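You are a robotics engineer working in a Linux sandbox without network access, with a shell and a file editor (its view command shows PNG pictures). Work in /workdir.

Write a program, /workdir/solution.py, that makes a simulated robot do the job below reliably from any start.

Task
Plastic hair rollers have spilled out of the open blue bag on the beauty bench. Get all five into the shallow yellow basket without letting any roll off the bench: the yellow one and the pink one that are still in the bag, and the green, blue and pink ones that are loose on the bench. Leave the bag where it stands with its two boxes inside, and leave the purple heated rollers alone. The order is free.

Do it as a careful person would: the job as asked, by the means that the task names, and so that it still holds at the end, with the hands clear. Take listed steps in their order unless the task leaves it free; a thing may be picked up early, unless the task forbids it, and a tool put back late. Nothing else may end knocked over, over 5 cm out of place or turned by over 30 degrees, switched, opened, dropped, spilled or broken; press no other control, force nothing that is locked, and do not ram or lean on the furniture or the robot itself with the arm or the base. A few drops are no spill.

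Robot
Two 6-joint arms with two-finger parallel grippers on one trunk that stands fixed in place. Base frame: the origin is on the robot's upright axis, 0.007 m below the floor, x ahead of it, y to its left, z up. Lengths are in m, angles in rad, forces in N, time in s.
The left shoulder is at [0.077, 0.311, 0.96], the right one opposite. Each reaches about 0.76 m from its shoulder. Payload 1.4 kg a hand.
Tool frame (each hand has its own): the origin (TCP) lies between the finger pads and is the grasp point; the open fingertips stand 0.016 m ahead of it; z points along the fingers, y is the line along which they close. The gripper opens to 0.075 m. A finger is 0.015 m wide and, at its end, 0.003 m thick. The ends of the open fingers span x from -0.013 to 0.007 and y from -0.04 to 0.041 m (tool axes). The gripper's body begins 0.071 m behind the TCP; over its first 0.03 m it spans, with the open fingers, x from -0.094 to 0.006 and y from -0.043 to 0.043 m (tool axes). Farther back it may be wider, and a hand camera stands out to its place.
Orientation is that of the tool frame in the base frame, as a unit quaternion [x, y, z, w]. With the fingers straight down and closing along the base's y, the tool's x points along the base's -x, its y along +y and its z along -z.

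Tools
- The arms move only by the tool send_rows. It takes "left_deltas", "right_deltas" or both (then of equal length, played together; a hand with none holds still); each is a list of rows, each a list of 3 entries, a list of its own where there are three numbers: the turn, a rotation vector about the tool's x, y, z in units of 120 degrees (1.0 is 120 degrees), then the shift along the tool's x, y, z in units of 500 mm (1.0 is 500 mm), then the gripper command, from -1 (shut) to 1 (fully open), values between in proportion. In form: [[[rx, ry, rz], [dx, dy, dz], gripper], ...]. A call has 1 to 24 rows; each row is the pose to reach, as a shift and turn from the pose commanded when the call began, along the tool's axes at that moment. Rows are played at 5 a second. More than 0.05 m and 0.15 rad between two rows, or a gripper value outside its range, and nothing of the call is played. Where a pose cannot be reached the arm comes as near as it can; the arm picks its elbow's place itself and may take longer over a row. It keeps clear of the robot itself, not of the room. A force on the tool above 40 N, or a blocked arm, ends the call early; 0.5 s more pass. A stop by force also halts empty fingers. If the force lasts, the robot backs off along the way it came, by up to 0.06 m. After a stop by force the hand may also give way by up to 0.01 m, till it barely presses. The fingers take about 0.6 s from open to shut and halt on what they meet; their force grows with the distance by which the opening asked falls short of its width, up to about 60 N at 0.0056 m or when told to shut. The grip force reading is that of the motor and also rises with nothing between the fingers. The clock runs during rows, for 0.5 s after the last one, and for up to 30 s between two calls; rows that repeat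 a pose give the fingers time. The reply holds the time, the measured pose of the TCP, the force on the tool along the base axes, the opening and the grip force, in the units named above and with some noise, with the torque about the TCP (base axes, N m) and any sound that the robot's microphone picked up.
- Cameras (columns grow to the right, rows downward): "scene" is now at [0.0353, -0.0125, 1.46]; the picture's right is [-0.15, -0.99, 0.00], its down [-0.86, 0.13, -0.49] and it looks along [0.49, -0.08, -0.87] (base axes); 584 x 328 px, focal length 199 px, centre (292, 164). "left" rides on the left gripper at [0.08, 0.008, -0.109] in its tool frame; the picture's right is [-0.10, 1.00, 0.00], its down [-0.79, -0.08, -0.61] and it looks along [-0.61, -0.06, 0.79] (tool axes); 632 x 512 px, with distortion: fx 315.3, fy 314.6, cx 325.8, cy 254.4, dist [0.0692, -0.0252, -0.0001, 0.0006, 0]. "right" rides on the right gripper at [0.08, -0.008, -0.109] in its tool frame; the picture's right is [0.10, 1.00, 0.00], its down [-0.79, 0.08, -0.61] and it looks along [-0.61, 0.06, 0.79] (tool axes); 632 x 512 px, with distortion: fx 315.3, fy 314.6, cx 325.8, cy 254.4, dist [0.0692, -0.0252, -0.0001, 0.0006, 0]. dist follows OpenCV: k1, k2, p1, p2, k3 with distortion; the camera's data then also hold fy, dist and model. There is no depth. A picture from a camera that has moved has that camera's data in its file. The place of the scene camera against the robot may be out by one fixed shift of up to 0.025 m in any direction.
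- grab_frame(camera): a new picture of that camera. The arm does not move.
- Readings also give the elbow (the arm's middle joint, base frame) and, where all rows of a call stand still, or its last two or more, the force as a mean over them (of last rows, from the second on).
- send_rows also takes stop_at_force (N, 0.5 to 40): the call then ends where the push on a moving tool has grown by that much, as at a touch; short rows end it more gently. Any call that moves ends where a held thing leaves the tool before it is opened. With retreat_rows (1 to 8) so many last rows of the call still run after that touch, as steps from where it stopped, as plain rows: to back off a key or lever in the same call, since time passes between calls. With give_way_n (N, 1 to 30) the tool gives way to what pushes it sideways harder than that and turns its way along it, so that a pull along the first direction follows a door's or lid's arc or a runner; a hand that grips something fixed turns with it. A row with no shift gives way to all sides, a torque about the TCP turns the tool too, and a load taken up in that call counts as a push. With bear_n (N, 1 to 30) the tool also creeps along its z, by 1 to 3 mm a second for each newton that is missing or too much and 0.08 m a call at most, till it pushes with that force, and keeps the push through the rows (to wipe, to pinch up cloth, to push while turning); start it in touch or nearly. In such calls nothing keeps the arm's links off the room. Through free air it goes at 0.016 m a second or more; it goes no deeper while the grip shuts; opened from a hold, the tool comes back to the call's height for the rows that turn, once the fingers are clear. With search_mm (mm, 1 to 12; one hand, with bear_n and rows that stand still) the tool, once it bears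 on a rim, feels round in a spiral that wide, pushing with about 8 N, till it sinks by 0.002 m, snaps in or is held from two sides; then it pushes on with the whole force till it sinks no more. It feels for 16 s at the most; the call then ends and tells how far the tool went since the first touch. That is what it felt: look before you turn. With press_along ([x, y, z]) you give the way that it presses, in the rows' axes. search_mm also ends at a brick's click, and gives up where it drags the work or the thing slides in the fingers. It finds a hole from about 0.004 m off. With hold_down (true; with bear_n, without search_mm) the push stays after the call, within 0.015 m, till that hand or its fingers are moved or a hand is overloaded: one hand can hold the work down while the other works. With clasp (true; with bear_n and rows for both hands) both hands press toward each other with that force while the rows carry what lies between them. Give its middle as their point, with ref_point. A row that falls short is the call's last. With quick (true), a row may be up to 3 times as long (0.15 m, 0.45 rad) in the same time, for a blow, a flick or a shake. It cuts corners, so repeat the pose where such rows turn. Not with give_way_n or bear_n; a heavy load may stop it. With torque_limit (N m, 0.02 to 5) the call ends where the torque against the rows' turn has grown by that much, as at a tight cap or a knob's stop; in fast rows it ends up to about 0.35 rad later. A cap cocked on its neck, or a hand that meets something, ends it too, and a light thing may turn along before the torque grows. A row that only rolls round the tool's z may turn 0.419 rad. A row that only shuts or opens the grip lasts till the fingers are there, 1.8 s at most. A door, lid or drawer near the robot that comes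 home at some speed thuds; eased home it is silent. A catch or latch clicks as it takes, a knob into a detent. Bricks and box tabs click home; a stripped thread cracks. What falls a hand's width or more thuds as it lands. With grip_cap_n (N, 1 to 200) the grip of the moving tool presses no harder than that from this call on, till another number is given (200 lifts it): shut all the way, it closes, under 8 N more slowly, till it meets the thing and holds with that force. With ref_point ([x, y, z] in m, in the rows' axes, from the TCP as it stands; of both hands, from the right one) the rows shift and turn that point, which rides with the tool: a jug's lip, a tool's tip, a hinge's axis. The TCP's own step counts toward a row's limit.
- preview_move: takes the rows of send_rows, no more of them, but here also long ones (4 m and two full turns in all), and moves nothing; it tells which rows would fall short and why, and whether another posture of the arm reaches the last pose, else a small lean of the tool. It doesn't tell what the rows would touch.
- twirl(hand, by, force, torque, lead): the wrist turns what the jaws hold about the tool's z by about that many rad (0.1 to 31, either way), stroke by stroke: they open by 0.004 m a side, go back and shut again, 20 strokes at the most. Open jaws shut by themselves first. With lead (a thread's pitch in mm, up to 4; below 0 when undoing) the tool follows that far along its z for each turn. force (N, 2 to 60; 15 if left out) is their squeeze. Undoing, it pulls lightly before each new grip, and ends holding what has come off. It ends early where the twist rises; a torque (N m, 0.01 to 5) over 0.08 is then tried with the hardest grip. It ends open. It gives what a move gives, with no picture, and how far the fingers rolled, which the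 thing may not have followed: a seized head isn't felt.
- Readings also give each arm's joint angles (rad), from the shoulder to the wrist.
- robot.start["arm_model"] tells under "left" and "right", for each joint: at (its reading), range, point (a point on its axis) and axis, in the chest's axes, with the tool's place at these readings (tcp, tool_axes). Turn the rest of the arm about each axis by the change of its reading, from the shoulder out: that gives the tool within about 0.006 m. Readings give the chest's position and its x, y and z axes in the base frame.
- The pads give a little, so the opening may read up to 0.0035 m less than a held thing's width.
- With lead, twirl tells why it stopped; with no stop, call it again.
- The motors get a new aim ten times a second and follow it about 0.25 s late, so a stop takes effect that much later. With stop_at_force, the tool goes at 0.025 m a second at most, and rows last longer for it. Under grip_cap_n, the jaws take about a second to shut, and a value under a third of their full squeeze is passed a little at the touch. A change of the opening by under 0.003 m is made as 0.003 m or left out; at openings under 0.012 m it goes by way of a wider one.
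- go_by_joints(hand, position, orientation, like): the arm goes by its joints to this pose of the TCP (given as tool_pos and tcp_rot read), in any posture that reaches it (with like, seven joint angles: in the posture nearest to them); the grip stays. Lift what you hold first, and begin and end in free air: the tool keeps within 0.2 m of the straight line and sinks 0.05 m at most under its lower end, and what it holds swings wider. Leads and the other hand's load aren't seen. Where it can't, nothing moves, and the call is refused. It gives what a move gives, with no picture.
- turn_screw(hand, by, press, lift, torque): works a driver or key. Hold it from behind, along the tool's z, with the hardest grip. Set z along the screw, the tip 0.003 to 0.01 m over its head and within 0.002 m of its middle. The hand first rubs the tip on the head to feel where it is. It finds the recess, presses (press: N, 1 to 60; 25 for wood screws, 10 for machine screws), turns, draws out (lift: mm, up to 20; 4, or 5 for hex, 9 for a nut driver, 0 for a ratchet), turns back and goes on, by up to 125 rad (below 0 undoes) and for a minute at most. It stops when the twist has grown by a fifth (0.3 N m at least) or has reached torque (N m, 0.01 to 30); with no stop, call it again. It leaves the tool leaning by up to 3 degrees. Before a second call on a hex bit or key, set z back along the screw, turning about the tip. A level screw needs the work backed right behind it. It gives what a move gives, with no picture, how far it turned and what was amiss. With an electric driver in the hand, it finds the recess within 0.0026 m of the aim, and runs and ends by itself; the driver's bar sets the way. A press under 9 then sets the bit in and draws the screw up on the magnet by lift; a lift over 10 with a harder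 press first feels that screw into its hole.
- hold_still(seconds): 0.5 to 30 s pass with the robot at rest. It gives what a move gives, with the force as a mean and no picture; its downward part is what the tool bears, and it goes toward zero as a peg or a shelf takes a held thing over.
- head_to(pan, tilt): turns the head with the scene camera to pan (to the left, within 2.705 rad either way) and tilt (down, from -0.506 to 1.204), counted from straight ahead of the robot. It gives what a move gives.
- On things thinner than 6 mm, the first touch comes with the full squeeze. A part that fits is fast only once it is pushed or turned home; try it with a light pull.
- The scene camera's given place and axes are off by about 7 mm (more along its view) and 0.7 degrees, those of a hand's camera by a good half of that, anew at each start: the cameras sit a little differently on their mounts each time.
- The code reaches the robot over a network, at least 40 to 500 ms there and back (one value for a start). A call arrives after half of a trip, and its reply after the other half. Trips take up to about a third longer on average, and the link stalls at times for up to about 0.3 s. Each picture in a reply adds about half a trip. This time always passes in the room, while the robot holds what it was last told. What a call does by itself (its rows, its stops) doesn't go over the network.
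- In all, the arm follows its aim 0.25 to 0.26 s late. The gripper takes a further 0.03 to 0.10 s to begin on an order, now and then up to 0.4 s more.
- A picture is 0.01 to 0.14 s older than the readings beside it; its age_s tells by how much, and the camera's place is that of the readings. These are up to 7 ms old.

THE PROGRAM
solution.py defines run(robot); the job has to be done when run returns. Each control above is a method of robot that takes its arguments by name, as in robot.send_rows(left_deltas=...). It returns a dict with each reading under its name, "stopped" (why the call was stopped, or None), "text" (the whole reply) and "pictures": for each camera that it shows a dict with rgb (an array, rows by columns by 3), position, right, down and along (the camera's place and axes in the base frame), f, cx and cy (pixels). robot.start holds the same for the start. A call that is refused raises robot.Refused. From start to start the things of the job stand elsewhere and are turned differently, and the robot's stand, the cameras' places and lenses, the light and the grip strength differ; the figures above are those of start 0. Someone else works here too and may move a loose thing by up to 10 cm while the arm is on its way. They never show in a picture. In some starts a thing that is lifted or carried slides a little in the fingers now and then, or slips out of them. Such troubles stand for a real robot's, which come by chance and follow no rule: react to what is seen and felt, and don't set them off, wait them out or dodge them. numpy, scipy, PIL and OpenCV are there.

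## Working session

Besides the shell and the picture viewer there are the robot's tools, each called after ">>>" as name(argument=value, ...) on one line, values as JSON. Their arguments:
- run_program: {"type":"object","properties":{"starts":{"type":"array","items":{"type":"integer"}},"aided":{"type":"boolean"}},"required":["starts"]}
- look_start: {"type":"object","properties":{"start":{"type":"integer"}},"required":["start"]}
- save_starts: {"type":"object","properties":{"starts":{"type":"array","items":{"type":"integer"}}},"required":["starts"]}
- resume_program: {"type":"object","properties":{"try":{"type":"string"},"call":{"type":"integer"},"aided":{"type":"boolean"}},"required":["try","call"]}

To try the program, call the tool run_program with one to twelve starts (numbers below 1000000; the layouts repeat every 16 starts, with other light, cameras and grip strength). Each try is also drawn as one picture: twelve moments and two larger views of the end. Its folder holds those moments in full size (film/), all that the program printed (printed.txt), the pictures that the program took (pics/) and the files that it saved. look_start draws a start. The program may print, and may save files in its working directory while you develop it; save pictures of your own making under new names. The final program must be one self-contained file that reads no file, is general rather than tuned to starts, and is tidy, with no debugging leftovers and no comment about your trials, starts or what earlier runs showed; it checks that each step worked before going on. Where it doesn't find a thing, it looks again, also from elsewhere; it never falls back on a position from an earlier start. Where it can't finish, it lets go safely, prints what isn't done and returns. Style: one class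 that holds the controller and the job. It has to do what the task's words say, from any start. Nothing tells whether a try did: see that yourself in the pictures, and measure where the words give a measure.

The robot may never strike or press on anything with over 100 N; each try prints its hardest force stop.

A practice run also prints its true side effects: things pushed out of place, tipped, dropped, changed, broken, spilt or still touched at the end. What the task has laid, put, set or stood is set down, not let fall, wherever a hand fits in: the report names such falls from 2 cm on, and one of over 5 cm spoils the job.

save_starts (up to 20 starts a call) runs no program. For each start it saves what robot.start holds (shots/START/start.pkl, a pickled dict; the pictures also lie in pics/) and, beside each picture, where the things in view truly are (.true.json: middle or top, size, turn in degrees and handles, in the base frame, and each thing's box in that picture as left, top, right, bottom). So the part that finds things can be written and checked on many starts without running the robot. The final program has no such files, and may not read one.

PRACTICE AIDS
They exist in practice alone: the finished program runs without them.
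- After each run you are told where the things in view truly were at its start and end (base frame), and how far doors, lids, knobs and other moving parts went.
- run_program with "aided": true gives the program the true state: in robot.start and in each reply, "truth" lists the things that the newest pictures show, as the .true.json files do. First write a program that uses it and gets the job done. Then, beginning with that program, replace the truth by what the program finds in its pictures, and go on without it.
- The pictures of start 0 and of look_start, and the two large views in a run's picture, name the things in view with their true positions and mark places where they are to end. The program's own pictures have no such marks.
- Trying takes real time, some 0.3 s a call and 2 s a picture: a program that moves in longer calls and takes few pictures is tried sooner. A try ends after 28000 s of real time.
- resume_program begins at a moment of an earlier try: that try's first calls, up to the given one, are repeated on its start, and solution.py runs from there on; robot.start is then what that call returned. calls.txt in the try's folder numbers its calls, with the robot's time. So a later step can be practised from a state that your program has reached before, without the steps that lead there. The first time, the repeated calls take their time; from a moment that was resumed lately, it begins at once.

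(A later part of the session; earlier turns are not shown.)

>>> run_program(starts=[0,1,2,4,5,8,13,7], aided=true)

```text
start 0: the program ran to its end; ended at 232 s after 131 calls; force stops 0; side effects: none; picture: runs/006_start0/film.png
truly, at the start (base frame, m): hair roller middle [0.572, 0.121, 0.817], turned 50.0 degrees; peg basket top [0.577, -0.03, 0.79], turned -178.0 degrees; hair roller middle [0.737, 0.103, 0.817], turned 101.0 degrees; hair roller middle [0.63, 0.301, 0.817], turned -119.0 degrees; hair roller middle [0.583, -0.195, 0.885], turned 92.0 degrees; hair roller middle [0.587, -0.388, 0.901], turned 85.0 degrees; used foundation brush middle [0.513, 0.426, 0.799], turned 92.0 degrees; prayer beads box middle [0.575, -0.214, 0.825], turned 93.0 degrees; baby bag middle [0.588, -0.29, 0.888], turned 92.0 degrees; used foundation brush middle [0.558, 0.428, 0.799], turned 92.0 degrees; peg basket middle [0.577, -0.03, 0.812], turned -178.0 degrees; laundry soap box middle [0.581, -0.338, 0.834], turned 85.0 degrees; practice pad middle [0.502, 0.747, 0.79], turned -88.0 degrees
truly, at the end (base frame, m): hair roller middle [0.531, 0.006, 0.821], turned -8.0 degrees; peg basket top [0.577, -0.03, 0.79], turned -178.0 degrees; hair roller middle [0.564, 0.016, 0.821], turned 83.0 degrees; hair roller middle [0.622, 0.0, 0.821], turned -175.0 degrees; hair roller middle [0.572, -0.042, 0.821], turned 145.0 degrees; hair roller middle [0.518, -0.047, 0.821], turned 42.0 degrees; used foundation brush middle [0.513, 0.426, 0.799], turned 92.0 degrees
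truly, parts that move: ultrasonic cleaner start key slides from 0 (shut) to 3 (open) mm: -0 at the start, -0 to -0 on the way, -0 at the end; beauty bench second drawer slides from 0 (shut) to 311 (open) mm: 0 at the start, 0 to 0 on the way, 0 at the end; nail lamp 60 second key slides from 0 (shut) to 3 (open) mm: -0 at the start, -0 to -0 on the way, -0 at the end; ultrasonic cleaner lid turns from 0 (shut) to 105 (open) degrees: -0 at the start, -0 to -0 on the way, -0 at the end; nail lamp 30 second key slides from 0 (shut) to 3 (open) mm: -0 at the start, -0 to -0 on the way, -0 at the end; beauty bench third drawer slides from 0 (shut) to 311 (open) mm: 0 at the start, 0 to 0 on the way, 0 at the end; wax warmer dial turns from 0 (shut) to 160 (open) degrees: 0 at the start, 0 to 0 on the way, 0 at the end; brush washer key slides from 0 (shut) to 3 (open) mm: -0 at the start, -0 to -0 on the way, -0 at the end
, 1.8, 1.1] w 0.0644
[117 t206.3 cpu0.0] follow True [[736, 103, 45]] miss [0.5, -0.4, 0.9] F [-6.5, 2.0, 1.1] w 0.0644
[118 t206.3 cpu0.1] look left True pink roller from the b [741.8, 102.0, 30.9] az1.00 err[4.8, -2.0, 0.7] | pink:0.75 bench 0.7868
[119 t207.7 cpu0.0] follow True [[737, 103, 45]] miss [-1.2, 0.5, -2.4] F [-9.5, 2.8, 1.1] w 0.0644
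[120 t208.8 cpu0.0] follow True [[737, 103, 45]] miss [0.3, 0.2, 0.1] F [-8.4, 2.4, 0.7] w 0.0644
[121 t212.3 cpu0.0] set_jaws 0.000 -> 0.0293 15.2N
[122 t213.8 cpu0.0] follow True [[738, 103, 69]] miss [-5.0, 0.9, -23.8] F [-0.6, -0.3, -2.4] w 0.0293
[122 t213.8 cpu0.5] choose_spot [0.0, 40.0, 3.0] head -29 tilt 40 room 0.5
[123 t217.9 cpu0.0] follow True [[733, 104, 145], [581, 6, 145], [581, 6, 125]] miss [2.9, 1.5, 21.5] F [-4.2, 2.0, -0.3] w 0.0293
[124 t217.9 cpu0.0] check_hold None [8.4, -0.2, 9.3] axis [ 0.3  -0.18  0.94]
[124 t217.9 cpu0.1] look left True basket [582.3, -33.7, -0.3] az1.00 err[5.3, -3.7] | basket:0.90 pink:0.95 yellow:0.73 green:0.83 blue:0.99 bench 0.7868
[125 t220.8 cpu0.0] follow True [[581, 6, 57]] miss [-0.7, 1.0, 1.1] F [-1.4, 0.4, 0.5] w 0.0293
[126 t222.3 cpu0.0] follow True [[581, 6, 49]] miss [1.9, -1.8, 2.1] F [0.4, 0.5, 1.2] w 0.0293
[127 t223.6 cpu0.0] set_jaws 0.048 -> 0.0484 0.0N
[128 t225.7 cpu0.0] follow True [[583, 4, 126]] miss [-2.5, 1.6, -19.0] F [-0.4, 1.0, -1.6] w 0.0484
[129 t225.7 cpu0.1] seek_roller True pink roller from the b [571.4, 11.6, 33.1] az1.00 err[7.4, -4.4, -1.1]
[129 t225.7 cpu0.3] look left True pink roller from the b [571.4, 11.6, 33.1] az1.00 err[7.4, -4.4, -1.1] | basket:0.89 pink:0.91 green:0.94 blue:0.96 pink:0.90 bench 0.7868
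[129 t225.7 cpu1.3] fetch pink roller from the bench True
[130 t231.8 cpu0.0] follow True [[581, 6, 107], [170, 520, 243], [170, 520, 243]] miss [0.7, -0.9, -0.3] F [0.1, -4.6, -4.8] w 0.0484
[131 t231.8 cpu0.2] look_over_bench True basket:0.75 bag:0.80 pink:0.87 yellow:0.66 green:0.93 blue:0.75 pink:0.62 bench 0.7868
      basket [582.4, -33.9, -0.3] az1.00 err[5.4, -3.9]
      bag [592.3, -291.7, 0.2] az1.00
      pink roller from the b [577.1, -45.4, 34.2] az1.00 err[5.1, -3.4, 0.0]
      yellow roller from the [523.1, -49.6, 34.3] az1.00 err[5.1, -2.6, 0.1]
      green roller from the  [536.8, 3.0, 34.6] az1.00 err[5.8, -3.0, 0.4]
      blue roller from the b [627.1, -2.9, 34.7] az1.00 err[5.1, -2.9, 0.4]
      pink roller from the b [571.1, 12.0, 33.2] az1.00 err[7.1, -4.0, -1.0]
All five rollers are in the basket.

start 1: the program ran to its end; ended at 189 s after 114 calls; force stops 0; side effects: none; picture: runs/006_start1/film.png
truly, at the start (base frame, m): hair roller middle [0.41, 0.346, 0.804], turned 78.0 degrees; peg basket top [0.469, 0.14, 0.777], turned 16.0 degrees; hair roller middle [0.539, 0.301, 0.804], turned -84.0 degrees; hair roller middle [0.441, 0.403, 0.804], turned -171.0 degrees; hair roller middle [0.502, -0.047, 0.872], turned 94.0 degrees; hair roller middle [0.51, -0.239, 0.888], turned 87.0 degrees; prayer beads box middle [0.494, -0.065, 0.812], turned 94.0 degrees; baby bag middle [0.509, -0.141, 0.875], turned 94.0 degrees; peg basket middle [0.469, 0.14, 0.799], turned 16.0 degrees; laundry soap box middle [0.503, -0.19, 0.82], turned 87.0 degrees; gel nail on its stand middle [0.643, 0.198, 0.79], turned 94.0 degrees; used foundation brush middle [0.416, 0.573, 0.785], turned 94.0 degrees; gel nail on its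 stand middle [0.646, 0.143, 0.79], turned 94.0 degrees; dish of henna paste middle [0.654, 0.339, 0.784], turned 94.0 degrees; used foundation brush middle [0.461, 0.576, 0.785], turned 94.0 degrees; beauty bench second drawer middle [0.552, 0.134, 0.664], slid to 0.0 (shut 0.0, open 0.311)
truly, at the end (base frame, m): hair roller middle [0.466, 0.152, 0.808], turned 42.0 degrees; peg basket top [0.469, 0.14, 0.777], turned 16.0 degrees; hair roller middle [0.516, 0.193, 0.808], turned -142.0 degrees; hair roller middle [0.422, 0.153, 0.808], turned 152.0 degrees; hair roller middle [0.516, 0.138, 0.808], turned 92.0 degrees; hair roller middle [0.409, 0.09, 0.808], turned 100.0 degrees; used foundation brush middle [0.416, 0.573, 0.785], turned 94.0 degrees; used foundation brush middle [0.461, 0.576, 0.785], turned 94.0 degrees
truly, parts that move: beauty bench second drawer slides from 0 (shut) to 311 (open) mm: 0 at the start, 0 to 0 on the way, 0 at the end; nail lamp 60 second key slides from 0 (shut) to 3 (open) mm: -0 at the start, -0 to -0 on the way, -0 at the end; ultrasonic cleaner lid turns from 0 (shut) to 105 (open) degrees: -0 at the start, -0 to -0 on the way, -0 at the end; ultrasonic cleaner start key slides from 0 (shut) to 3 (open) mm: -0 at the start, -0 to -0 on the way, -0 at the end; nail lamp tray slides from 0 (shut) to 110 (open) mm: 0 at the start, 0 to 0 on the way, 0 at the end; nail lamp 30 second key slides from 0 (shut) to 3 (open) mm: -0 at the start, -0 to -0 on the way, -0 at the end; beauty bench third drawer slides from 0 (shut) to 311 (open) mm: 0 at the start, 0 to 0 on the way, 0 at the end; wax warmer dial turns from 0 (shut) to 160 (open) degrees: 0 at the start, 0 to 0 on the way, 0 at the end
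1.6, -10.4] F [-0.8, -0.8, -2.1] w 0.0312
[101 t166.3 cpu0.2] choose_spot [60.0, 40.0, 3.0] head -58 tilt 30 room 9.6
[102 t169.6 cpu0.0] follow True [[550, 304, 117], [530, 195, 120], [530, 195, 120]] miss [0.8, 2.6, 10.5] F [-5.6, 0.7, -0.9] w 0.0312
[103 t169.6 cpu0.0] check_hold None [7.3, -0.3, 9.7] axis [ 0.   -0.01  1.  ]
[103 t169.6 cpu0.1] look left True basket [482.2, 141.4, -0.6] az1.00 err[13.2, 1.4] | basket:0.90 pink:0.86 green:0.95 blue:0.65 yellow:0.55 bench 0.7701
[104 t171.9 cpu0.0] follow True [[531, 195, 53]] miss [5.5, 1.4, 5.9] F [0.9, 0.4, 1.0] w 0.0312
[105 t172.9 cpu0.0] follow True [[531, 195, 53]] miss [-0.0, -0.6, -2.0] F [0.6, 0.6, 1.9] w 0.0312
[106 t174.1 cpu0.0] follow True [[531, 195, 45]] miss [-1.0, -1.7, 0.6] F [0.1, 0.7, 2.3] w 0.0312
[107 t175.3 cpu0.0] set_jaws 0.048 -> 0.0482 0.2N
[108 t177.3 cpu0.0] follow True [[530, 193, 120]] miss [-3.3, -0.5, -12.2] F [0.0, 1.3, -2.2] w 0.0482
[109 t177.3 cpu0.3] look left True pink roller from the b [529.8, 193.3, 33.5] az1.00 err[13.8, 0.3, -4.5] | pink:0.68 basket:0.95 pink:0.93 green:0.91 blue:0.57 bench 0.7701
[109 t177.3 cpu0.9] fetch pink roller from the bench True
[110 t181.8 cpu0.0] follow True [[526, 193, 108], [170, 520, 260], [170, 520, 260]] miss [-2.1, -3.6, 1.0] F [-0.7, -2.8, -2.4] w 0.0482
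[111 t181.8 cpu0.2] look_over_bench True basket:0.86 bag:0.88 pink:0.99 green:0.93 blue:0.91 pink:1.00 bench 0.7700
      basket [482.1, 141.2, -0.6] az1.00 err[13.1, 1.2]
      bag [518.7, -138.9, 0.3] az1.00
      pink roller from the b [528.3, 139.4, 33.8] az1.00 err[12.3, 1.4, -4.2]
      yellow roller from the [421.7, 93.1, 35.3] az1.00 err[12.7, 3.1, -2.8]
      green roller from the  [478.6, 153.6, 34.4] az1.00 err[12.6, 1.6, -3.7]
      blue roller from the b [435.4, 155.4, 34.8] az1.00 err[13.4, 2.4, -3.2]
      pink roller from the b [529.1, 194.5, 34.6] az1.00 err[13.1, 1.5, -3.4]
[111 t181.8 cpu0.1] plan_way None
[112 t185.6 cpu0.0] follow True [[168, 516, 261], [288, 161, 263], [288, 161, 263]] miss [-2.8, 2.5, -3.1] F [-1.5, 2.6, -1.9] w 0.0482
[113 t185.6 cpu0.1] look left True yellow roller from the [421.7, 93.1, 35.3] az1.00 err[12.7, 3.1, -2.8] | yellow:0.90 basket:0.96 bag:0.85 pink:0.88 green:0.98 blue:1.00 pink:0.88 bench 0.7700
[113 t185.6 cpu0.3] search yellow roller from the bag True
[114 t189.1 cpu0.0] follow True [[286, 162, 262], [170, 520, 260], [170, 520, 260]] miss [3.4, -2.7, 1.0] F [-0.2, -2.3, -3.0] w 0.0482
All five rollers are in the basket.

start 2: the program ran to its end; ended at 1958 s after 1195 calls; force stops 0; side effects: none; picture: runs/006_start2/film.png
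truly, at the start (base frame, m): hair roller middle [0.442, 0.347, 0.808], turned 46.0 degrees; peg basket top [0.517, 0.073, 0.781], turned 2.0 degrees; hair roller middle [0.535, 0.205, 0.808], turned -90.0 degrees; hair roller middle [0.607, 0.416, 0.808], turned 114.0 degrees; hair roller middle [0.517, -0.07, 0.876], turned 91.0 degrees; hair roller middle [0.515, -0.262, 0.891], turned 83.0 degrees; prayer beads box middle [0.508, -0.088, 0.816], turned 91.0 degrees; baby bag middle [0.519, -0.165, 0.879], turned 90.0 degrees; used foundation brush middle [0.467, 0.554, 0.789], turned 90.0 degrees; laundry soap box middle [0.51, -0.213, 0.824], turned 83.0 degrees; peg basket middle [0.517, 0.073, 0.803], turned 2.0 degrees; used foundation brush middle [0.512, 0.554, 0.789], turned 90.0 degrees
truly, at the end (base frame, m): hair roller middle [0.472, 0.329, 0.808], turned 44.0 degrees; peg basket top [0.517, 0.073, 0.781], turned 2.0 degrees; hair roller middle [0.553, 0.192, 0.808], turned -84.0 degrees; hair roller middle [0.622, 0.409, 0.808], turned 120.0 degrees; hair roller middle [0.524, -0.063, 0.876], turned 86.0 degrees; hair roller middle [0.532, 0.086, 0.812], turned 86.0 degrees; used foundation brush middle [0.467, 0.554, 0.789], turned 90.0 degrees; used foundation brush middle [0.512, 0.554, 0.789], turned 90.0 degrees
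truly, parts that move: ultrasonic cleaner start key slides from 0 (shut) to 3 (open) mm: -0 at the start, -0 to -0 on the way, -0 at the end; beauty bench second drawer slides from 0 (shut) to 311 (open) mm: 0 at the start, 0 to 0 on the way, 0 at the end; nail lamp 60 second key slides from 0 (shut) to 3 (open) mm: -0 at the start, -0 to -0 on the way, -0 at the end; nail lamp tray slides from 0 (shut) to 110 (open) mm: 0 at the start, 0 to 0 on the way, 0 at the end; nail lamp 30 second key slides from 0 (shut) to 3 (open) mm: -0 at the start, -0 to -0 on the way, -0 at the end; ultrasonic cleaner lid turns from 0 (shut) to 105 (open) degrees: -0 at the start, -0 to -0 on the way, -0 at the end; beauty bench third drawer slides from 0 (shut) to 311 (open) mm: 0 at the start, 0 to 0 on the way, 0 at the end; wax warmer dial turns from 0 (shut) to 160 (open) degrees: 0 at the start, 0 to 0 on the way, 0 at the end
[515.1, 82.7, -0.1] az1.00 err[-1.9, 9.7]
      bag [519.5, -155.5, 0.1] az1.00
      pink roller from the b [524.1, -52.3, 98.6] az1.00 err[0.1, 10.7, 2.8]
      yellow roller from the [531.5, 95.2, 33.0] az1.00 err[-0.5, 9.2, 1.3]
      green roller from the  [467.1, 338.6, 31.1] az1.00 err[-4.9, 9.6, 3.3]
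      blue roller from the b [616.5, 420.3, 29.5] az1.00 err[-5.5, 11.3, 1.7]
      pink roller from the b [550.4, 202.3, 29.4] az1.00 err[-2.6, 10.3, 1.7]
[1185 t1937.3 cpu0.1] plan_way None
[1186 t1941.9 cpu0.0] follow True [[171, -516, 248], [389, -115, 263], [389, -115, 263]] miss [-0.6, -5.4, -0.4] F [-3.5, -1.9, -2.5] w 0.06
[1187 t1941.9 cpu0.1] look right True pink roller from the b [524.2, -52.5, 98.4] az1.00 err[0.2, 10.5, 2.6] | pink:0.99 basket:0.77 bag:0.87 yellow:0.95 green:1.00 blue:1.00 pink:0.88 bench 0.7802
[1187 t1941.9 cpu0.3] search pink roller from the bag True
[1188 t1946.3 cpu0.0] follow True [[388, -121, 262], [170, -520, 250], [170, -520, 250]] miss [2.3, 2.4, -0.9] F [-1.0, 3.1, -2.1] w 0.06
[1189 t1949.5 cpu0.0] follow True [[169, 519, 246], [443, 329, 226], [443, 329, 226]] miss [1.2, 3.7, 5.6] F [-7.0, -0.6, -3.5] w 0.0602
[1190 t1949.5 cpu0.1] look left True green roller from the  [467.3, 338.7, 30.9] az1.00 err[-4.7, 9.7, 3.1] | green:1.00 basket:1.00 yellow:0.81 blue:1.00 pink:0.96 bench 0.7802
[1190 t1949.5 cpu0.1] search green roller from the bench True
[1190 t1949.5 cpu0.1] plan_way None
[1191 t1951.6 cpu0.0] follow True [[445, 333, 232], [473, 381, 263], [473, 381, 263]] miss [1.7, -1.8, -7.3] F [-1.0, -1.8, -1.8] w 0.0602
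[1192 t1951.6 cpu0.1] look left True blue roller from the b [616.6, 420.3, 29.2] az1.00 err[-5.4, 11.3, 1.4] | blue:1.00 pink:1.00 bench 0.7802
[1192 t1951.6 cpu0.3] search blue roller from the bench True
[1192 t1951.6 cpu0.1] plan_way None
[1193 t1954.2 cpu0.0] follow True [[474, 378, 255], [403, 224, 263], [403, 224, 263]] miss [2.1, -0.7, 2.0] F [2.4, -1.3, 1.2] w 0.0602
[1194 t1954.2 cpu0.1] look left True pink roller from the b [550.7, 202.2, 29.2] az1.00 err[-2.3, 10.2, 1.4] | pink:0.90 basket:0.95 bag:0.58 pink:1.00 yellow:0.99 green:1.00 blue:1.00 bench 0.7802
[1194 t1954.2 cpu0.2] search pink roller from the bench True
[1195 t1958.0 cpu0.0] follow True [[404, 224, 266], [170, 520, 250], [170, 520, 250]] miss [-4.8, -2.5, -1.0] F [-1.5, -0.5, -0.9] w 0.0602
Not seen in the basket: pink roller from the bag, green roller from the bench, blue roller from the bench, pink roller from the bench

start 4: the program ran to its end; ended at 408 s after 231 calls; force stops 0; side effects: none; picture: runs/006_start4/film.png
truly, at the start (base frame, m): hair roller middle [0.416, 0.202, 0.809], turned -17.0 degrees; peg basket top [0.483, 0.09, 0.782], turned -173.0 degrees; hair roller middle [0.564, 0.288, 0.809], turned 94.0 degrees; hair roller middle [0.477, 0.29, 0.809], turned -23.0 degrees; hair roller middle [0.502, -0.074, 0.877], turned 97.0 degrees; hair roller middle [0.521, -0.266, 0.893], turned 90.0 degrees; used foundation brush middle [0.383, 0.54, 0.79], turned 97.0 degrees; used foundation brush middle [0.428, 0.545, 0.79], turned 97.0 degrees; prayer beads box middle [0.495, -0.093, 0.817], turned 97.0 degrees; baby bag middle [0.514, -0.168, 0.88], turned 97.0 degrees; laundry soap box middle [0.511, -0.217, 0.825], turned 90.0 degrees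; peg basket middle [0.483, 0.09, 0.804], turned -173.0 degrees; border henna block middle [0.616, 0.463, 0.805], turned 97.0 degrees
truly, at the end (base frame, m): hair roller middle [0.462, 0.101, 0.813], turned 20.0 degrees; peg basket top [0.483, 0.09, 0.782], turned -173.0 degrees; hair roller middle [0.524, 0.135, 0.813], turned 32.0 degrees; hair roller middle [0.407, 0.093, 0.813], turned -23.0 degrees; hair roller middle [0.444, 0.043, 0.813], turned 57.0 degrees; hair roller middle [0.514, 0.08, 0.813], turned 68.0 degrees; used foundation brush middle [0.383, 0.54, 0.79], turned 97.0 degrees; used foundation brush middle [0.428, 0.545, 0.79], turned 97.0 degrees
truly, parts that move: ultrasonic cleaner start key slides from 0 (shut) to 3 (open) mm: -0 at the start, -0 to -0 on the way, -0 at the end; beauty bench second drawer slides from 0 (shut) to 311 (open) mm: 0 at the start, 0 to 0 on the way, 0 at the end; nail lamp 60 second key slides from 0 (shut) to 3 (open) mm: -0 at the start, -0 to -0 on the way, -0 at the end; nail lamp 30 second key slides from 0 (shut) to 3 (open) mm: -0 at the start, -0 to -0 on the way, -0 at the end; ultrasonic cleaner lid turns from 0 (shut) to 105 (open) degrees: -0 at the start, -0 to -0 on the way, -0 at the end; beauty bench third drawer slides from 0 (shut) to 311 (open) mm: 0 at the start, 0 to 0 on the way, 0 at the end; wax warmer dial turns from 0 (shut) to 160 (open) degrees: 0 at the start, 0 to 0 on the way, 0 at the end; nail lamp tray slides from 0 (shut) to 110 (open) mm: 0 at the start, 0 to 0 on the way, 0 at the end
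[499, -77, 136]] miss [0.2, 0.0, 0.6] F [-6.8, 4.9, -2.5] w 0.0314
[218 t382.0 cpu0.3] choose_spot [-45.0, -40.0, 3.0] head -79 tilt 30 room 13.3
[219 t385.2 cpu0.0] follow True [[480, -61, 161], [419, 59, 161], [440, 45, 121]] miss [-3.7, 3.1, -3.6] F [-4.3, 2.3, -0.3] w 0.0314
[220 t385.2 cpu0.0] check_hold None [3.3, -0.1, 14.3] axis [ 0.02 -0.02  1.  ]
[220 t385.2 cpu0.1] look left True basket [480.9, 86.5, -0.2] az1.00 err[-2.1, -3.5] | basket:0.96 yellow:0.56 green:0.90 blue:0.68 bench 0.7822
[221 t387.6 cpu0.0] follow True [[440, 46, 55]] miss [5.9, -2.9, 6.7] F [0.3, -0.2, 1.2] w 0.0314
[222 t388.7 cpu0.0] follow True [[440, 46, 55]] miss [-1.4, -0.2, -1.5] F [-3.8, 1.4, 1.0] w 0.0314
[223 t390.0 cpu0.0] follow True [[440, 46, 47]] miss [0.4, -1.3, 1.3] F [-0.5, 1.3, 1.5] w 0.0314
[224 t391.2 cpu0.0] set_jaws 0.060 -> 0.0605 0.1N
[225 t393.3 cpu0.0] follow True [[440, 45, 123]] miss [-2.7, 1.6, -14.5] F [-0.1, 0.2, -1.0] w 0.0605
[226 t393.3 cpu0.2] look left True pink roller from the b [441.7, 39.7, 34.7] az1.00 err[-2.3, -3.3, 3.8] | pink:0.61 basket:0.96 green:0.93 blue:0.71 bench 0.7821
[226 t393.3 cpu0.9] fetch pink roller from the bag True
[227 t398.6 cpu0.0] follow True [[438, 47, 108], [170, 520, 248], [170, 520, 248]] miss [-0.4, -1.4, -1.1] F [-1.2, -1.5, -2.7] w 0.0605
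[228 t398.6 cpu0.2] look_over_bench True basket:0.82 bag:0.81 pink:0.99 green:0.99 blue:0.80 pink:0.93 bench 0.7821
      basket [481.0, 86.2, -0.2] az1.00 err[-2.0, -3.8]
      bag [510.2, -171.0, 0.2] az1.00
      pink roller from the b [441.8, 40.3, 35.4] az1.00 err[-2.2, -2.7, 4.5]
      yellow roller from the [512.2, 75.7, 34.4] az1.00 err[-1.8, -4.3, 3.4]
      green roller from the  [460.9, 98.0, 34.5] az1.00 err[-1.1, -3.0, 3.6]
      blue roller from the b [404.5, 90.5, 35.6] az1.00 err[-2.5, -2.5, 4.7]
      pink roller from the b [522.0, 130.9, 34.5] az1.00 err[-2.0, -4.1, 3.6]
[228 t398.6 cpu0.1] plan_way None
[229 t403.0 cpu0.0] follow True [[170, 519, 247], [375, 135, 263], [375, 135, 263]] miss [1.3, 2.6, 1.2] F [-4.1, 2.2, -3.6] w 0.0605
[230 t403.0 cpu0.1] look left True yellow roller from the [512.2, 75.6, 34.4] az1.00 err[-1.8, -4.4, 3.4] | yellow:0.98 basket:0.91 bag:0.86 pink:0.90 green:1.00 blue:0.88 pink:0.89 bench 0.7821
[230 t403.0 cpu0.2] search yellow roller from the bag True
[231 t407.4 cpu0.0] follow True [[375, 136, 265], [170, 520, 248], [170, 520, 248]] miss [2.1, -0.7, -0.8] F [-0.1, -2.7, -2.9] w 0.0605
All five rollers are in the basket.

start 5: the program ran to its end; ended at 833 s after 388 calls; force stops 0; side effects: none; picture: runs/006_start5/film.png
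truly, at the start (base frame, m): hair roller middle [0.569, 0.181, 0.814], turned -176.0 degrees; peg basket top [0.573, 0.04, 0.787], turned -9.0 degrees; hair roller middle [0.687, 0.235, 0.814], turned -90.0 degrees; hair roller middle [0.573, 0.259, 0.814], turned -58.0 degrees; hair roller middle [0.574, -0.152, 0.882], turned 86.0 degrees; prayer beads box middle [0.564, -0.169, 0.822], turned 86.0 degrees; peg basket middle [0.573, 0.04, 0.809], turned -9.0 degrees; baby bag middle [0.567, -0.246, 0.885], turned 85.0 degrees; used foundation brush middle [0.578, 0.474, 0.795], turned 85.0 degrees; laundry soap box middle [0.555, -0.294, 0.83], turned 78.0 degrees; used foundation brush middle [0.623, 0.47, 0.795], turned 85.0 degrees
truly, at the end (base frame, m): hair roller middle [0.607, 0.048, 0.818], turned -171.0 degrees; hair roller middle [0.691, 0.233, 0.814], turned -87.0 degrees; hair roller middle [0.547, 0.071, 0.818], turned -98.0 degrees; hair roller middle [0.552, 0.029, 0.818], turned 152.0 degrees; hair roller middle [0.497, 0.038, 0.818], turned 49.0 degrees
truly, parts that move: ultrasonic cleaner start key slides from 0 (shut) to 3 (open) mm: -0 at the start, -0 to -0 on the way, -0 at the end; beauty bench second drawer slides from 0 (shut) to 311 (open) mm: 0 at the start, 0 to 0 on the way, 0 at the end; nail lamp 60 second key slides from 0 (shut) to 3 (open) mm: -0 at the start, -0 to -0 on the way, -0 at the end; ultrasonic cleaner lid turns from 0 (shut) to 105 (open) degrees: -0 at the start, -0 to -0 on the way, -0 at the end; nail lamp 30 second key slides from 0 (shut) to 3 (open) mm: -0 at the start, -0 to -0 on the way, -0 at the end; beauty bench third drawer slides from 0 (shut) to 311 (open) mm: 0 at the start, 0 to 0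 on the way, 0 at the end; wax warmer dial turns from 0 (shut) to 160 (open) degrees: 0 at the start, 0 to 0 on the way, 0 at the end; brush washer key slides from 0 (shut) to 3 (open) mm: -0 at the start, -0 to -0 on the way, -0 at the end
2.9, -2.6] w 0.0598
[380 t807.5 cpu0.2] look_over_bench True basket:0.99 bag:0.89 pink:0.84 green:0.93 blue:0.99 pink:0.96 bench 0.7860
      basket [582.1, 30.8, -0.4] az1.00 err[9.1, -9.2]
      bag [575.1, -254.0, 0.5] az1.00
      pink roller from the b [561.7, 19.4, 34.2] az1.00 err[9.7, -9.6, 2.2]
      yellow roller from the [504.9, 30.2, 35.9] az1.00 err[7.9, -7.8, 3.9]
      green roller from the  [617.9, 37.8, 33.1] az1.00 err[10.9, -10.2, 1.1]
      blue roller from the b [556.7, 61.3, 34.2] az1.00 err[9.7, -9.7, 2.2]
      pink roller from the b [700.2, 223.4, 31.1] az1.00 err[9.2, -9.6, 3.1]
[380 t807.5 cpu0.1] plan_way None
[380 t807.5 cpu0.1] plan_way None
[380 t807.5 cpu0.1] plan_way None
[381 t813.5 cpu0.0] follow True [[174, 518, 244], [446, 92, 263], [446, 92, 263]] miss [-2.4, 2.2, 1.0] F [1.9, 0.8, 1.8] w 0.0598
[382 t813.5 cpu0.1] look left True pink roller from the b [700.1, 223.2, 31.2] az1.00 err[9.1, -9.8, 3.2] | pink:1.00 basket:0.96 bag:0.80 pink:0.96 yellow:0.76 green:0.94 blue:1.00 bench 0.7860
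[382 t813.5 cpu0.5] search pink roller from the bench True
[383 t819.0 cpu0.0] follow True [[443, 93, 264], [170, 520, 244], [170, 520, 244]] miss [1.5, -2.7, 1.1] F [0.0, -3.1, -2.3] w 0.0598
[385 t821.0 cpu0.2] look_over_bench True basket:0.88 bag:0.88 pink:0.92 green:0.92 blue:0.96 pink:0.89 bench 0.7859
      basket [582.2, 30.8, -0.4] az1.00 err[9.2, -9.2]
      bag [575.2, -254.0, 0.5] az1.00
      pink roller from the b [561.7, 19.4, 34.2] az1.00 err[9.7, -9.6, 2.1]
      yellow roller from the [504.9, 30.2, 35.9] az1.00 err[7.9, -7.8, 3.8]
      green roller from the  [617.8, 38.0, 33.2] az1.00 err[10.8, -10.0, 1.1]
      blue roller from the b [556.7, 61.4, 34.3] az1.00 err[9.7, -9.6, 2.2]
      pink roller from the b [700.4, 223.1, 31.1] az1.00 err[9.4, -9.9, 3.0]
[385 t821.0 cpu0.1] plan_way None
[385 t821.0 cpu0.1] plan_way None
[385 t821.0 cpu0.1] plan_way None
[386 t827.0 cpu0.0] follow True [[172, 517, 245], [446, 92, 263], [446, 92, 263]] miss [3.8, 6.0, 0.5] F [-1.1, 1.5, -0.7] w 0.0598
[387 t827.0 cpu0.1] look left True pink roller from the b [700.3, 223.0, 31.3] az1.00 err[9.3, -10.0, 3.2] | pink:1.00 basket:0.99 bag:0.78 pink:0.88 yellow:0.72 green:0.92 blue:1.00 bench 0.7859
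[387 t827.0 cpu0.5] search pink roller from the bench True
[388 t832.8 cpu0.0] follow True [[450, 98, 263], [170, 520, 244], [170, 520, 244]] miss [3.0, -1.5, -0.6] F [0.1, -4.4, -4.8] w 0.0598
Not seen in the basket: pink roller from the bench

start 8: the program ran to its end; ended at 882 s after 540 calls; force stops 0; side effects: none; picture: runs/006_start8/film.png
truly, at the start (base frame, m): hair roller middle [0.558, 0.255, 0.816], turned -13.0 degrees; peg basket top [0.632, 0.037, 0.789], turned -89.0 degrees; hair roller middle [0.596, 0.188, 0.816], turned 86.0 degrees; hair roller middle [0.674, 0.198, 0.816], turned 160.0 degrees; hair roller middle [0.614, -0.139, 0.884], turned 91.0 degrees; hair roller middle [0.614, -0.331, 0.9], turned 84.0 degrees; used foundation brush middle [0.559, 0.484, 0.798], turned 91.0 degrees; prayer beads box middle [0.606, -0.157, 0.824], turned 91.0 degrees; used foundation brush middle [0.604, 0.485, 0.798], turned 91.0 degrees; baby bag middle [0.617, -0.234, 0.887], turned 91.0 degrees
truly, at the end (base frame, m): hair roller middle [0.673, 0.085, 0.82], turned 33.0 degrees; peg basket top [0.632, 0.037, 0.789], turned -89.0 degrees; hair roller middle [0.599, 0.175, 0.816], turned 80.0 degrees; hair roller middle [0.67, -0.005, 0.82], turned -153.0 degrees; hair roller middle [0.607, -0.008, 0.82], turned 140.0 degrees; hair roller middle [0.618, 0.082, 0.82], turned 72.0 degrees; used foundation brush middle [0.559, 0.484, 0.798], turned 91.0 degrees
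truly, parts that move: ultrasonic cleaner start key slides from 0 (shut) to 3 (open) mm: -0 at the start, -0 to -0 on the way, -0 at the end; beauty bench second drawer slides from 0 (shut) to 311 (open) mm: 0 at the start, 0 to 0 on the way, 0 at the end; nail lamp 60 second key slides from 0 (shut) to 3 (open) mm: -0 at the start, -0 to -0 on the way, -0 at the end; ultrasonic cleaner lid turns from 0 (shut) to 105 (open) degrees: -0 at the start, -0 to -0 on the way, -0 at the end; nail lamp 30 second key slides from 0 (shut) to 3 (open) mm: -0 at the start, -0 to -0 on the way, -0 at the end; beauty bench third drawer slides from 0 (shut) to 311 (open) mm: 0 at the start, 0 to 0 on the way, 0 at the end; wax warmer dial turns from 0 (shut) to 160 (open) degrees: 0 at the start, 0 to 0 on the way, 0 at the end; brush washer key slides from 0 (shut) to 3 (open) mm: -0 at the start, -0 to -0 on the way, -0 at the end
.6] az1.00 err[8.7, -6.2, -3.5]
      pink roller from the b [607.5, 168.8, 29.8] az1.00 err[8.5, -6.2, -3.3]
[532 t863.0 cpu0.1] look_over_bench True basket:0.89 bag:0.86 pink:0.95 yellow:0.80 green:0.82 blue:0.81 pink:0.74 bench 0.7830
      basket [639.3, 31.3, 0.2] az1.00 err[7.3, -5.7]
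      bag [625.4, -240.3, 0.0] az1.00
      pink roller from the b [615.5, -15.1, 34.4] az1.00 err[8.5, -7.1, -2.6]
      yellow roller from the [625.7, 76.2, 34.1] az1.00 err[7.7, -5.8, -2.9]
      green roller from the  [681.5, 78.1, 33.6] az1.00 err[8.5, -6.9, -3.4]
      blue roller from the b [678.7, -10.9, 33.6] az1.00 err[8.7, -5.9, -3.4]
      pink roller from the b [607.5, 168.8, 29.8] az1.00 err[8.5, -6.2, -3.2]
[532 t863.0 cpu0.1] plan_way None
[533 t867.3 cpu0.0] follow True [[171, 520, 249], [461, 196, 263], [461, 196, 263]] miss [-1.0, 5.3, 4.6] F [-1.5, 1.0, -1.2] w 0.0603
[534 t867.3 cpu0.1] look left True pink roller from the b [607.5, 168.8, 29.8] az1.00 err[8.5, -6.2, -3.2] | pink:0.96 basket:0.94 bag:0.63 pink:0.96 yellow:0.94 green:1.00 blue:1.00 bench 0.7830
[534 t867.3 cpu0.3] search pink roller from the bench True
[535 t871.5 cpu0.0] follow True [[459, 203, 267], [170, 520, 247], [170, 520, 247]] miss [-0.6, -3.1, -1.9] F [-1.4, -2.6, -2.4] w 0.0603
[537 t873.0 cpu0.2] look_over_bench True basket:0.87 bag:0.86 pink:0.97 yellow:0.70 green:0.79 blue:0.79 pink:0.85 bench 0.7830
      basket [639.4, 31.3, 0.2] az1.00 err[7.4, -5.7]
      bag [625.5, -240.3, 0.1] az1.00
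      pink roller from the b [615.5, -15.1, 34.4] az1.00 err[8.5, -7.1, -2.7]
      yellow roller from the [625.7, 76.2, 34.2] az1.00 err[7.7, -5.8, -2.9]
      green roller from the  [681.5, 78.2, 33.6] az1.00 err[8.5, -6.8, -3.4]
      blue roller from the b [678.2, -10.9, 33.7] az1.00 err[8.2, -5.9, -3.3]
      pink roller from the b [607.5, 168.8, 29.8] az1.00 err[8.5, -6.2, -3.3]
[537 t873.0 cpu0.1] plan_way None
[538 t877.3 cpu0.0] follow True [[170, 517, 245], [461, 196, 263], [461, 196, 263]] miss [-0.7, 3.9, 5.4] F [-5.3, 1.3, -3.7] w 0.0603
[539 t877.3 cpu0.1] look left True pink roller from the b [607.5, 168.8, 29.8] az1.00 err[8.5, -6.2, -3.3] | pink:0.91 basket:0.91 bag:0.61 pink:0.97 yellow:0.91 green:1.00 blue:1.00 bench 0.7830
[539 t877.3 cpu0.3] search pink roller from the bench True
[540 t881.5 cpu0.0] follow True [[460, 200, 268], [170, 520, 247], [170, 520, 247]] miss [1.6, -3.1, -1.7] F [-0.3, -2.8, -2.5] w 0.0603
Not seen in the basket: pink roller from the bench

start 13: the program ran to its end; ended at 893 s after 521 calls; force stops 0; side effects: none; picture: runs/006_start13/film.png
truly, at the start (base frame, m): hair roller middle [0.553, 0.236, 0.814], turned 92.0 degrees; peg basket top [0.617, 0.075, 0.787], turned 179.0 degrees; hair roller middle [0.701, 0.346, 0.814], turned -167.0 degrees; hair roller middle [0.679, 0.299, 0.814], turned -180.0 degrees; hair roller middle [0.613, -0.09, 0.882], turned 89.0 degrees; hair roller middle [0.606, -0.282, 0.898], turned 82.0 degrees; laundry soap box middle [0.603, -0.233, 0.831], turned 82.0 degrees; baby bag middle [0.612, -0.185, 0.885], turned 89.0 degrees; prayer beads box middle [0.604, -0.108, 0.822], turned 89.0 degrees; beauty bench third drawer middle [0.668, -0.458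, 0.674], slid to 0.0 (shut 0.0, open 0.311); tarnished bangle middle [0.774, -0.388, 0.794], turned 89.0 degrees; used foundation brush middle [0.58, 0.534, 0.796], turned 89.0 degrees; peg basket middle [0.617, 0.075, 0.809], turned 179.0 degrees
truly, at the end (base frame, m): hair roller middle [0.633, 0.09, 0.818], turned 96.0 degrees; hair roller middle [0.54, 0.048, 0.818], turned -149.0 degrees; hair roller middle [0.572, 0.103, 0.818], turned 89.0 degrees; hair roller middle [0.656, -0.072, 0.867], turned 80.0 degrees; hair roller middle [0.573, 0.062, 0.818], turned 86.0 degrees
truly, parts that move: beauty bench third drawer slides from 0 (shut) to 311 (open) mm: 0 at the start, 0 to 0 on the way, 0 at the end; beauty bench second drawer slides from 0 (shut) to 311 (open) mm: 0 at the start, 0 to 0 on the way, 0 at the end; ultrasonic cleaner start key slides from 0 (shut) to 3 (open) mm: -0 at the start, -0 to -0 on the way, -0 at the end; nail lamp 60 second key slides from 0 (shut) to 3 (open) mm: -0 at the start, -0 to -0 on the way, -0 at the end; nail lamp 30 second key slides from 0 (shut) to 3 (open) mm: -0 at the start, -0 to -0 on the way, -0 at the end; nail lamp tray slides from 0 (shut) to 110 (open) mm: 0 at the start, 0 to 0 on the way, 0 at the end; ultrasonic cleaner lid turns from 0 (shut) to 105 (open) degrees: -0 at the start, -0 to -0 on the way, -0 at the end; wax warmer dial turns from 0 (shut) to 160 (open) degrees: 0 at the start, 0 to 0 on the way, 0 at the end
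.88 bench 0.7881
      basket [613.3, 64.8, -0.2] az1.00
      bag [607.7, -193.6, 0.0] az1.00
      pink roller from the b [651.4, -80.3, 86.3] az0.00 err[-4.6, -8.3, 7.3]
      yellow roller from the [569.3, 52.1, 34.7] az1.00 err[-3.7, -9.9, 4.8]
      green roller from the  [629.7, 79.1, 33.9] az1.00 err[-3.3, -10.9, 4.0]
      blue roller from the b [569.0, 92.8, 34.4] az1.00 err[-3.0, -10.2, 4.5]
      pink roller from the b [536.9, 38.2, 35.3] az1.00 err[-3.1, -9.8, 5.3]
[513 t871.5 cpu0.1] plan_way None
[513 t871.5 cpu0.1] plan_way None
[513 t871.5 cpu0.2] plan_way None
[513 t871.5 cpu0.1] plan_way None
[513 t871.5 cpu0.1] plan_way None
[514 t876.8 cpu0.0] follow True [[173, 517, 244], [473, 116, 263], [473, 116, 263]] miss [0.5, 5.6, 4.6] F [-4.6, 2.3, -3.9] w 0.0643
[515 t876.8 cpu0.1] look left True pink roller from the b [651.1, -80.2, 85.7] az0.00 err[-4.9, -8.2, 6.8] | pink:0.82 basket:0.96 bag:0.79 yellow:0.62 green:0.95 blue:1.00 pink:0.93 bench 0.7881
[515 t876.8 cpu0.8] search pink roller from the bag True
[516 t881.4 cpu0.0] follow True [[473, 122, 268], [170, 520, 242], [170, 520, 242]] miss [3.3, -2.4, 2.9] F [0.9, -2.2, -1.8] w 0.0643
[518 t882.9 cpu0.1] look_over_bench True basket:0.86 bag:0.77 pink:0.90 green:0.93 blue:0.91 pink:0.88 bench 0.7880
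      basket [613.3, 64.8, -0.2] az1.00
      bag [607.9, -193.9, 0.1] az1.00
      pink roller from the b [652.3, -80.9, 85.1] az0.01 err[-3.7, -8.9, 6.0]
      yellow roller from the [569.3, 52.1, 34.7] az1.00 err[-3.7, -9.9, 4.7]
      green roller from the  [629.6, 79.1, 33.9] az1.00 err[-3.4, -10.9, 3.9]
      blue roller from the b [569.0, 92.8, 34.4] az1.00 err[-3.0, -10.2, 4.4]
      pink roller from the b [536.9, 38.2, 35.2] az1.00 err[-3.1, -9.8, 5.2]
[518 t882.9 cpu0.1] plan_way None
[518 t882.9 cpu0.1] plan_way None
[518 t882.9 cpu0.2] plan_way None
[518 t882.9 cpu0.1] plan_way None
[518 t882.9 cpu0.1] plan_way None
[519 t888.2 cpu0.0] follow True [[173, 517, 245], [473, 116, 263], [473, 116, 263]] miss [-0.7, 4.7, 3.1] F [-5.8, 3.0, -4.8] w 0.0643
[520 t888.2 cpu0.1] look left True pink roller from the b [651.9, -80.8, 84.7] az0.01 err[-4.1, -8.8, 5.7] | pink:0.75 basket:0.91 bag:0.79 yellow:0.65 green:0.94 blue:1.00 pink:0.94 bench 0.7880
[520 t888.2 cpu0.8] search pink roller from the bag True
[521 t892.9 cpu0.0] follow True [[472, 121, 265], [170, 520, 242], [170, 520, 242]] miss [3.3, -1.3, 0.0] F [-0.7, -2.4, -1.9] w 0.0643
Not seen in the basket: pink roller from the bag

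start 7: the program ran to its end; ended at 313 s after 165 calls; force stops 0; side effects: none; picture: runs/006_start7/film.png
truly, at the start (base frame, m): hair roller middle [0.568, 0.262, 0.804], turned 7.0 degrees; peg basket top [0.475, 0.038, 0.777], turned 167.0 degrees; hair roller middle [0.582, 0.194, 0.804], turned 83.0 degrees; hair roller middle [0.47, 0.306, 0.804], turned -19.0 degrees; hair roller middle [0.499, -0.131, 0.872], turned 87.0 degrees; hair roller middle [0.484, -0.322, 0.888], turned 80.0 degrees; prayer beads box middle [0.489, -0.148, 0.812], turned 87.0 degrees; peg basket middle [0.475, 0.038, 0.799], turned 167.0 degrees; used foundation brush middle [0.491, 0.495, 0.786], turned 87.0 degrees; baby bag middle [0.494, -0.226, 0.875], turned 87.0 degrees; laundry soap box middle [0.483, -0.273, 0.821], turned 80.0 degrees; used foundation brush middle [0.536, 0.492, 0.786], turned 87.0 degrees
truly, at the end (base frame, m): hair roller middle [0.468, 0.081, 0.808], turned -74.0 degrees; peg basket top [0.475, 0.038, 0.777], turned 167.0 degrees; hair roller middle [0.413, 0.092, 0.808], turned 34.0 degrees; hair roller middle [0.416, 0.052, 0.808], turned -58.0 degrees; hair roller middle [0.522, 0.029, 0.808], turned 159.0 degrees; hair roller middle [0.457, 0.028, 0.808], turned 82.0 degrees; used foundation brush middle [0.491, 0.495, 0.786], turned 87.0 degrees; used foundation brush middle [0.536, 0.492, 0.786], turned 87.0 degrees; laundry soap box middle [0.484, -0.273, 0.821], turned 76.0 degrees
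truly, parts that move: ultrasonic cleaner start key slides from 0 (shut) to 3 (open) mm: -0 at the start, -0 to -0 on the way, -0 at the end; beauty bench second drawer slides from 0 (shut) to 311 (open) mm: 0 at the start, 0 to 0 on the way, 0 at the end; nail lamp 60 second key slides from 0 (shut) to 3 (open) mm: -0 at the start, -0 to -0 on the way, -0 at the end; nail lamp 30 second key slides from 0 (shut) to 3 (open) mm: -0 at the start, -0 to -0 on the way, -0 at the end; ultrasonic cleaner lid turns from 0 (shut) to 105 (open) degrees: -0 at the start, -0 to -0 on the way, -0 at the end; beauty bench third drawer slides from 0 (shut) to 311 (open) mm: 0 at the start, 0 to 0 on the way, 0 at the end; wax warmer dial turns from 0 (shut) to 160 (open) degrees: 0 at the start, 0 to 0 on the way, 0 at the end; brush washer key slides from 0 (shut) to 3 (open) mm: -0 at the start, -0 to -0 on the way, -0 at the end
iss [3.2, 0.6, 1.0] F [-6.3, 1.1, 0.2] w 0.0645
[150 t284.2 cpu0.1] look left True pink roller from the b [582.5, 190.2, 29.8] az1.00 err[0.5, -3.8, 4.2] | pink:0.99 bench 0.7784
[151 t286.1 cpu0.0] follow True [[583, 190, 44]] miss [1.8, 0.8, 0.0] F [-5.8, 0.9, -0.4] w 0.0645
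[152 t289.5 cpu0.0] set_jaws 0.000 -> 0.0313 13.8N
[153 t291.1 cpu0.0] follow True [[585, 191, 69]] miss [-4.8, 1.6, -16.9] F [3.7, -2.2, -2.5] w 0.0313
[153 t291.1 cpu0.6] choose_spot [75.0, -40.0, 3.0] head -61 tilt 26 room 3.2
[154 t295.2 cpu0.0] follow True [[580, 193, 132], [414, 88, 132], [414, 88, 122]] miss [2.5, 2.7, 5.3] F [3.3, -1.1, 1.7] w 0.0313
[155 t295.2 cpu0.0] check_hold None [8.1, 0.1, 11.0] axis [-0. -0.  1.]
[155 t295.2 cpu0.2] look left True basket [477.3, 33.7, -0.5] az1.00 err[2.3, -4.3] | basket:0.57 pink:0.88 green:0.90 blue:0.92 bench 0.7784
[156 t298.3 cpu0.0] follow True [[414, 87, 54]] miss [0.6, -1.0, 8.8] F [1.9, -0.4, 1.9] w 0.0313
[157 t299.5 cpu0.0] follow True [[414, 87, 54]] miss [-2.5, 0.6, -4.0] F [-0.3, -0.4, 0.3] w 0.0313
[158 t300.7 cpu0.0] follow True [[414, 87, 54]] miss [0.6, -0.7, -0.8] F [-2.9, 1.6, 0.8] w 0.0313
[159 t302.2 cpu0.0] follow True [[414, 87, 46]] miss [3.7, -2.2, 4.7] F [-0.5, 1.0, 0.8] w 0.0313
[160 t303.3 cpu0.0] follow True [[414, 87, 46]] miss [2.4, -1.5, 1.8] F [1.0, -1.5, 2.9] w 0.0313
[161 t304.7 cpu0.0] set_jaws 0.048 -> 0.0483 0.1N
[162 t306.9 cpu0.0] follow True [[417, 86, 123]] miss [-3.3, 1.7, -12.0] F [0.6, 0.6, -2.2] w 0.0483
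[163 t306.9 cpu0.1] look left True pink roller from the b [416.0, 85.7, 34.9] az1.00 err[3.0, -6.3, 5.3] | pink:0.82 basket:0.63 pink:0.79 yellow:0.90 green:0.91 blue:0.96 bench 0.7784
[163 t306.9 cpu1.2] fetch pink roller from the bench True
[164 t312.1 cpu0.0] follow True [[413, 87, 110], [170, 520, 252], [170, 520, 252]] miss [3.0, -2.7, 2.2] F [-1.0, -2.9, -3.5] w 0.0483
[165 t312.1 cpu0.1] look_over_bench True basket:0.93 bag:0.89 pink:0.96 green:0.97 blue:0.86 pink:0.75 bench 0.7783
      basket [477.3, 33.9, -0.5] az1.00 err[2.3, -4.1]
      bag [497.5, -229.4, 0.4] az1.00
      pink roller from the b [524.7, 24.5, 33.9] az1.00 err[2.7, -4.5, 4.2]
      yellow roller from the [459.7, 24.1, 35.0] az1.00 err[2.7, -3.9, 5.3]
      green roller from the  [471.0, 75.9, 34.1] az1.00 err[3.0, -5.1, 4.4]
      blue roller from the b [419.0, 47.7, 35.1] az1.00 err[3.0, -4.3, 5.4]
      pink roller from the b [415.6, 86.4, 35.5] az1.00 err[2.6, -5.6, 5.8]
All five rollers are in the basket.
```

```bash
cd /workdir && for s in 0 1 2 4 5 7 8 13; do echo "=== $s"; grep -E "STOP|NOTE|SOUND|Traceback" runs/006_start$s/printed.txt | cut -c1-200| head -5; grep -c "plan_way None" runs/006_start$s/printed.txt;  grep -c put_back runs/006_start$s/printed.txt; done; sed -n 22,42p runs/006_start2/printed.txt | cut -c1-190
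```

```text
=== 0
0
1
=== 1
1
0
=== 2
7
32
=== 4
1
3
=== 5
7
8
=== 7
0
2
=== 8
4
11
=== 13
11
12
[11 t21.8 cpu0.0] follow True [[518, -59, 112]] miss [-0.4, -0.8, 0.0] F [-4.1, 3.5, -0.3] w 0.0631
[12 t25.1 cpu0.0] set_jaws 0.000 -> 0.0311 15.0N
[13 t26.6 cpu0.0] follow True [[519, -61, 135]] miss [1.3, -1.3, 3.4] F [-7.0, 5.9, -1.9] w 0.0311
[13 t26.6 cpu0.1] choose_spot [-60.0, 13.3, 3.0] head -24 tilt 34 room 14.7
[14 t29.0 cpu0.0] follow True [[520, -62, 140], [580, 71, 140], [580, 71, 120]] miss [-2.4, 2.1, -14.1] F [-2.5, 1.4, -1.4] w 0.0311
[15 t29.0 cpu0.0] check_hold None [7.5, -0.6, 9.4] axis [ 0.02 -0.01  1.  ]
[15 t29.0 cpu0.1] seek_vessel False basket [518.7, 83.0, 0.0] az1.00 err[1.7, 10.0]
[15 t29.0 cpu0.2] look left False basket [518.7, 83.0, 0.0] az1.00 err[1.7, 10.0] |  bench 0.7851
[16 t32.3 cpu0.0] follow True [[578, 73, 106], [359, 190, 267], [359, 190, 267]] miss [1.5, 1.3, 2.1] F [-1.0, -1.9, -1.6] w 0.0311
[17 t32.3 cpu0.0] check_hold None [7.5, -0.5, 9.5] axis [ 0.1  -0.03  0.99]
[17 t32.3 cpu0.2] look left True basket [519.1, 82.6, 0.0] az1.00 err[2.1, 9.6] | basket:0.91 bag:0.69 blue:1.00 pink:0.96 bench 0.7846
[17 t32.3 cpu0.1] choose_spot [-60.0, 13.3, 3.0] head -24 tilt 34 room 15.0
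[18 t35.7 cpu0.0] follow True [[363, 189, 271], [580, 71, 120], [580, 71, 120]] miss [-0.1, 1.1, 5.3] F [-7.9, 3.6, -1.7] w 0.0311
[19 t35.7 cpu0.0] check_hold None [7.5, -0.6, 9.6] axis [-0.02  0.    1.  ]
[19 t35.7 cpu0.1] seek_vessel False basket [519.1, 82.6, 0.0] az1.00 err[2.1, 9.6]
[19 t35.7 cpu0.2] look left False basket [519.1, 82.6, 0.0] az1.00 err[2.1, 9.6] |  bench 0.7846
[20 t38.9 cpu0.0] follow True [[580, 72, 126], [359, 189, 267], [359, 189, 267]] miss [1.4, -1.2, -3.5] F [3.0, -2.4, 2.6] w 0.0311
[21 t38.9 cpu0.0] check_hold None [7.6, -0.6, 9.5] axis [ 0.12 -0.06  0.99]
[21 t38.9 cpu0.1] look left True basket [519.1, 82.6, 0.0] az1.00 err[2.1, 9.6] | basket:0.88 bag:0.66 blue:1.00 pink:0.97 bench 0.7846
[21 t38.9 cpu0.1] choose_spot [-60.0, 13.3, 3.0] head -24 tilt 34 room 14.9
[22 t42.3 cpu0.0] follow True [[361, 188, 264], [581, 71, 120], [581, 71, 120]] miss [-0.2, 7.1, 4.2] F [-7.4, 3.9, -1.2] w 0.0311
```

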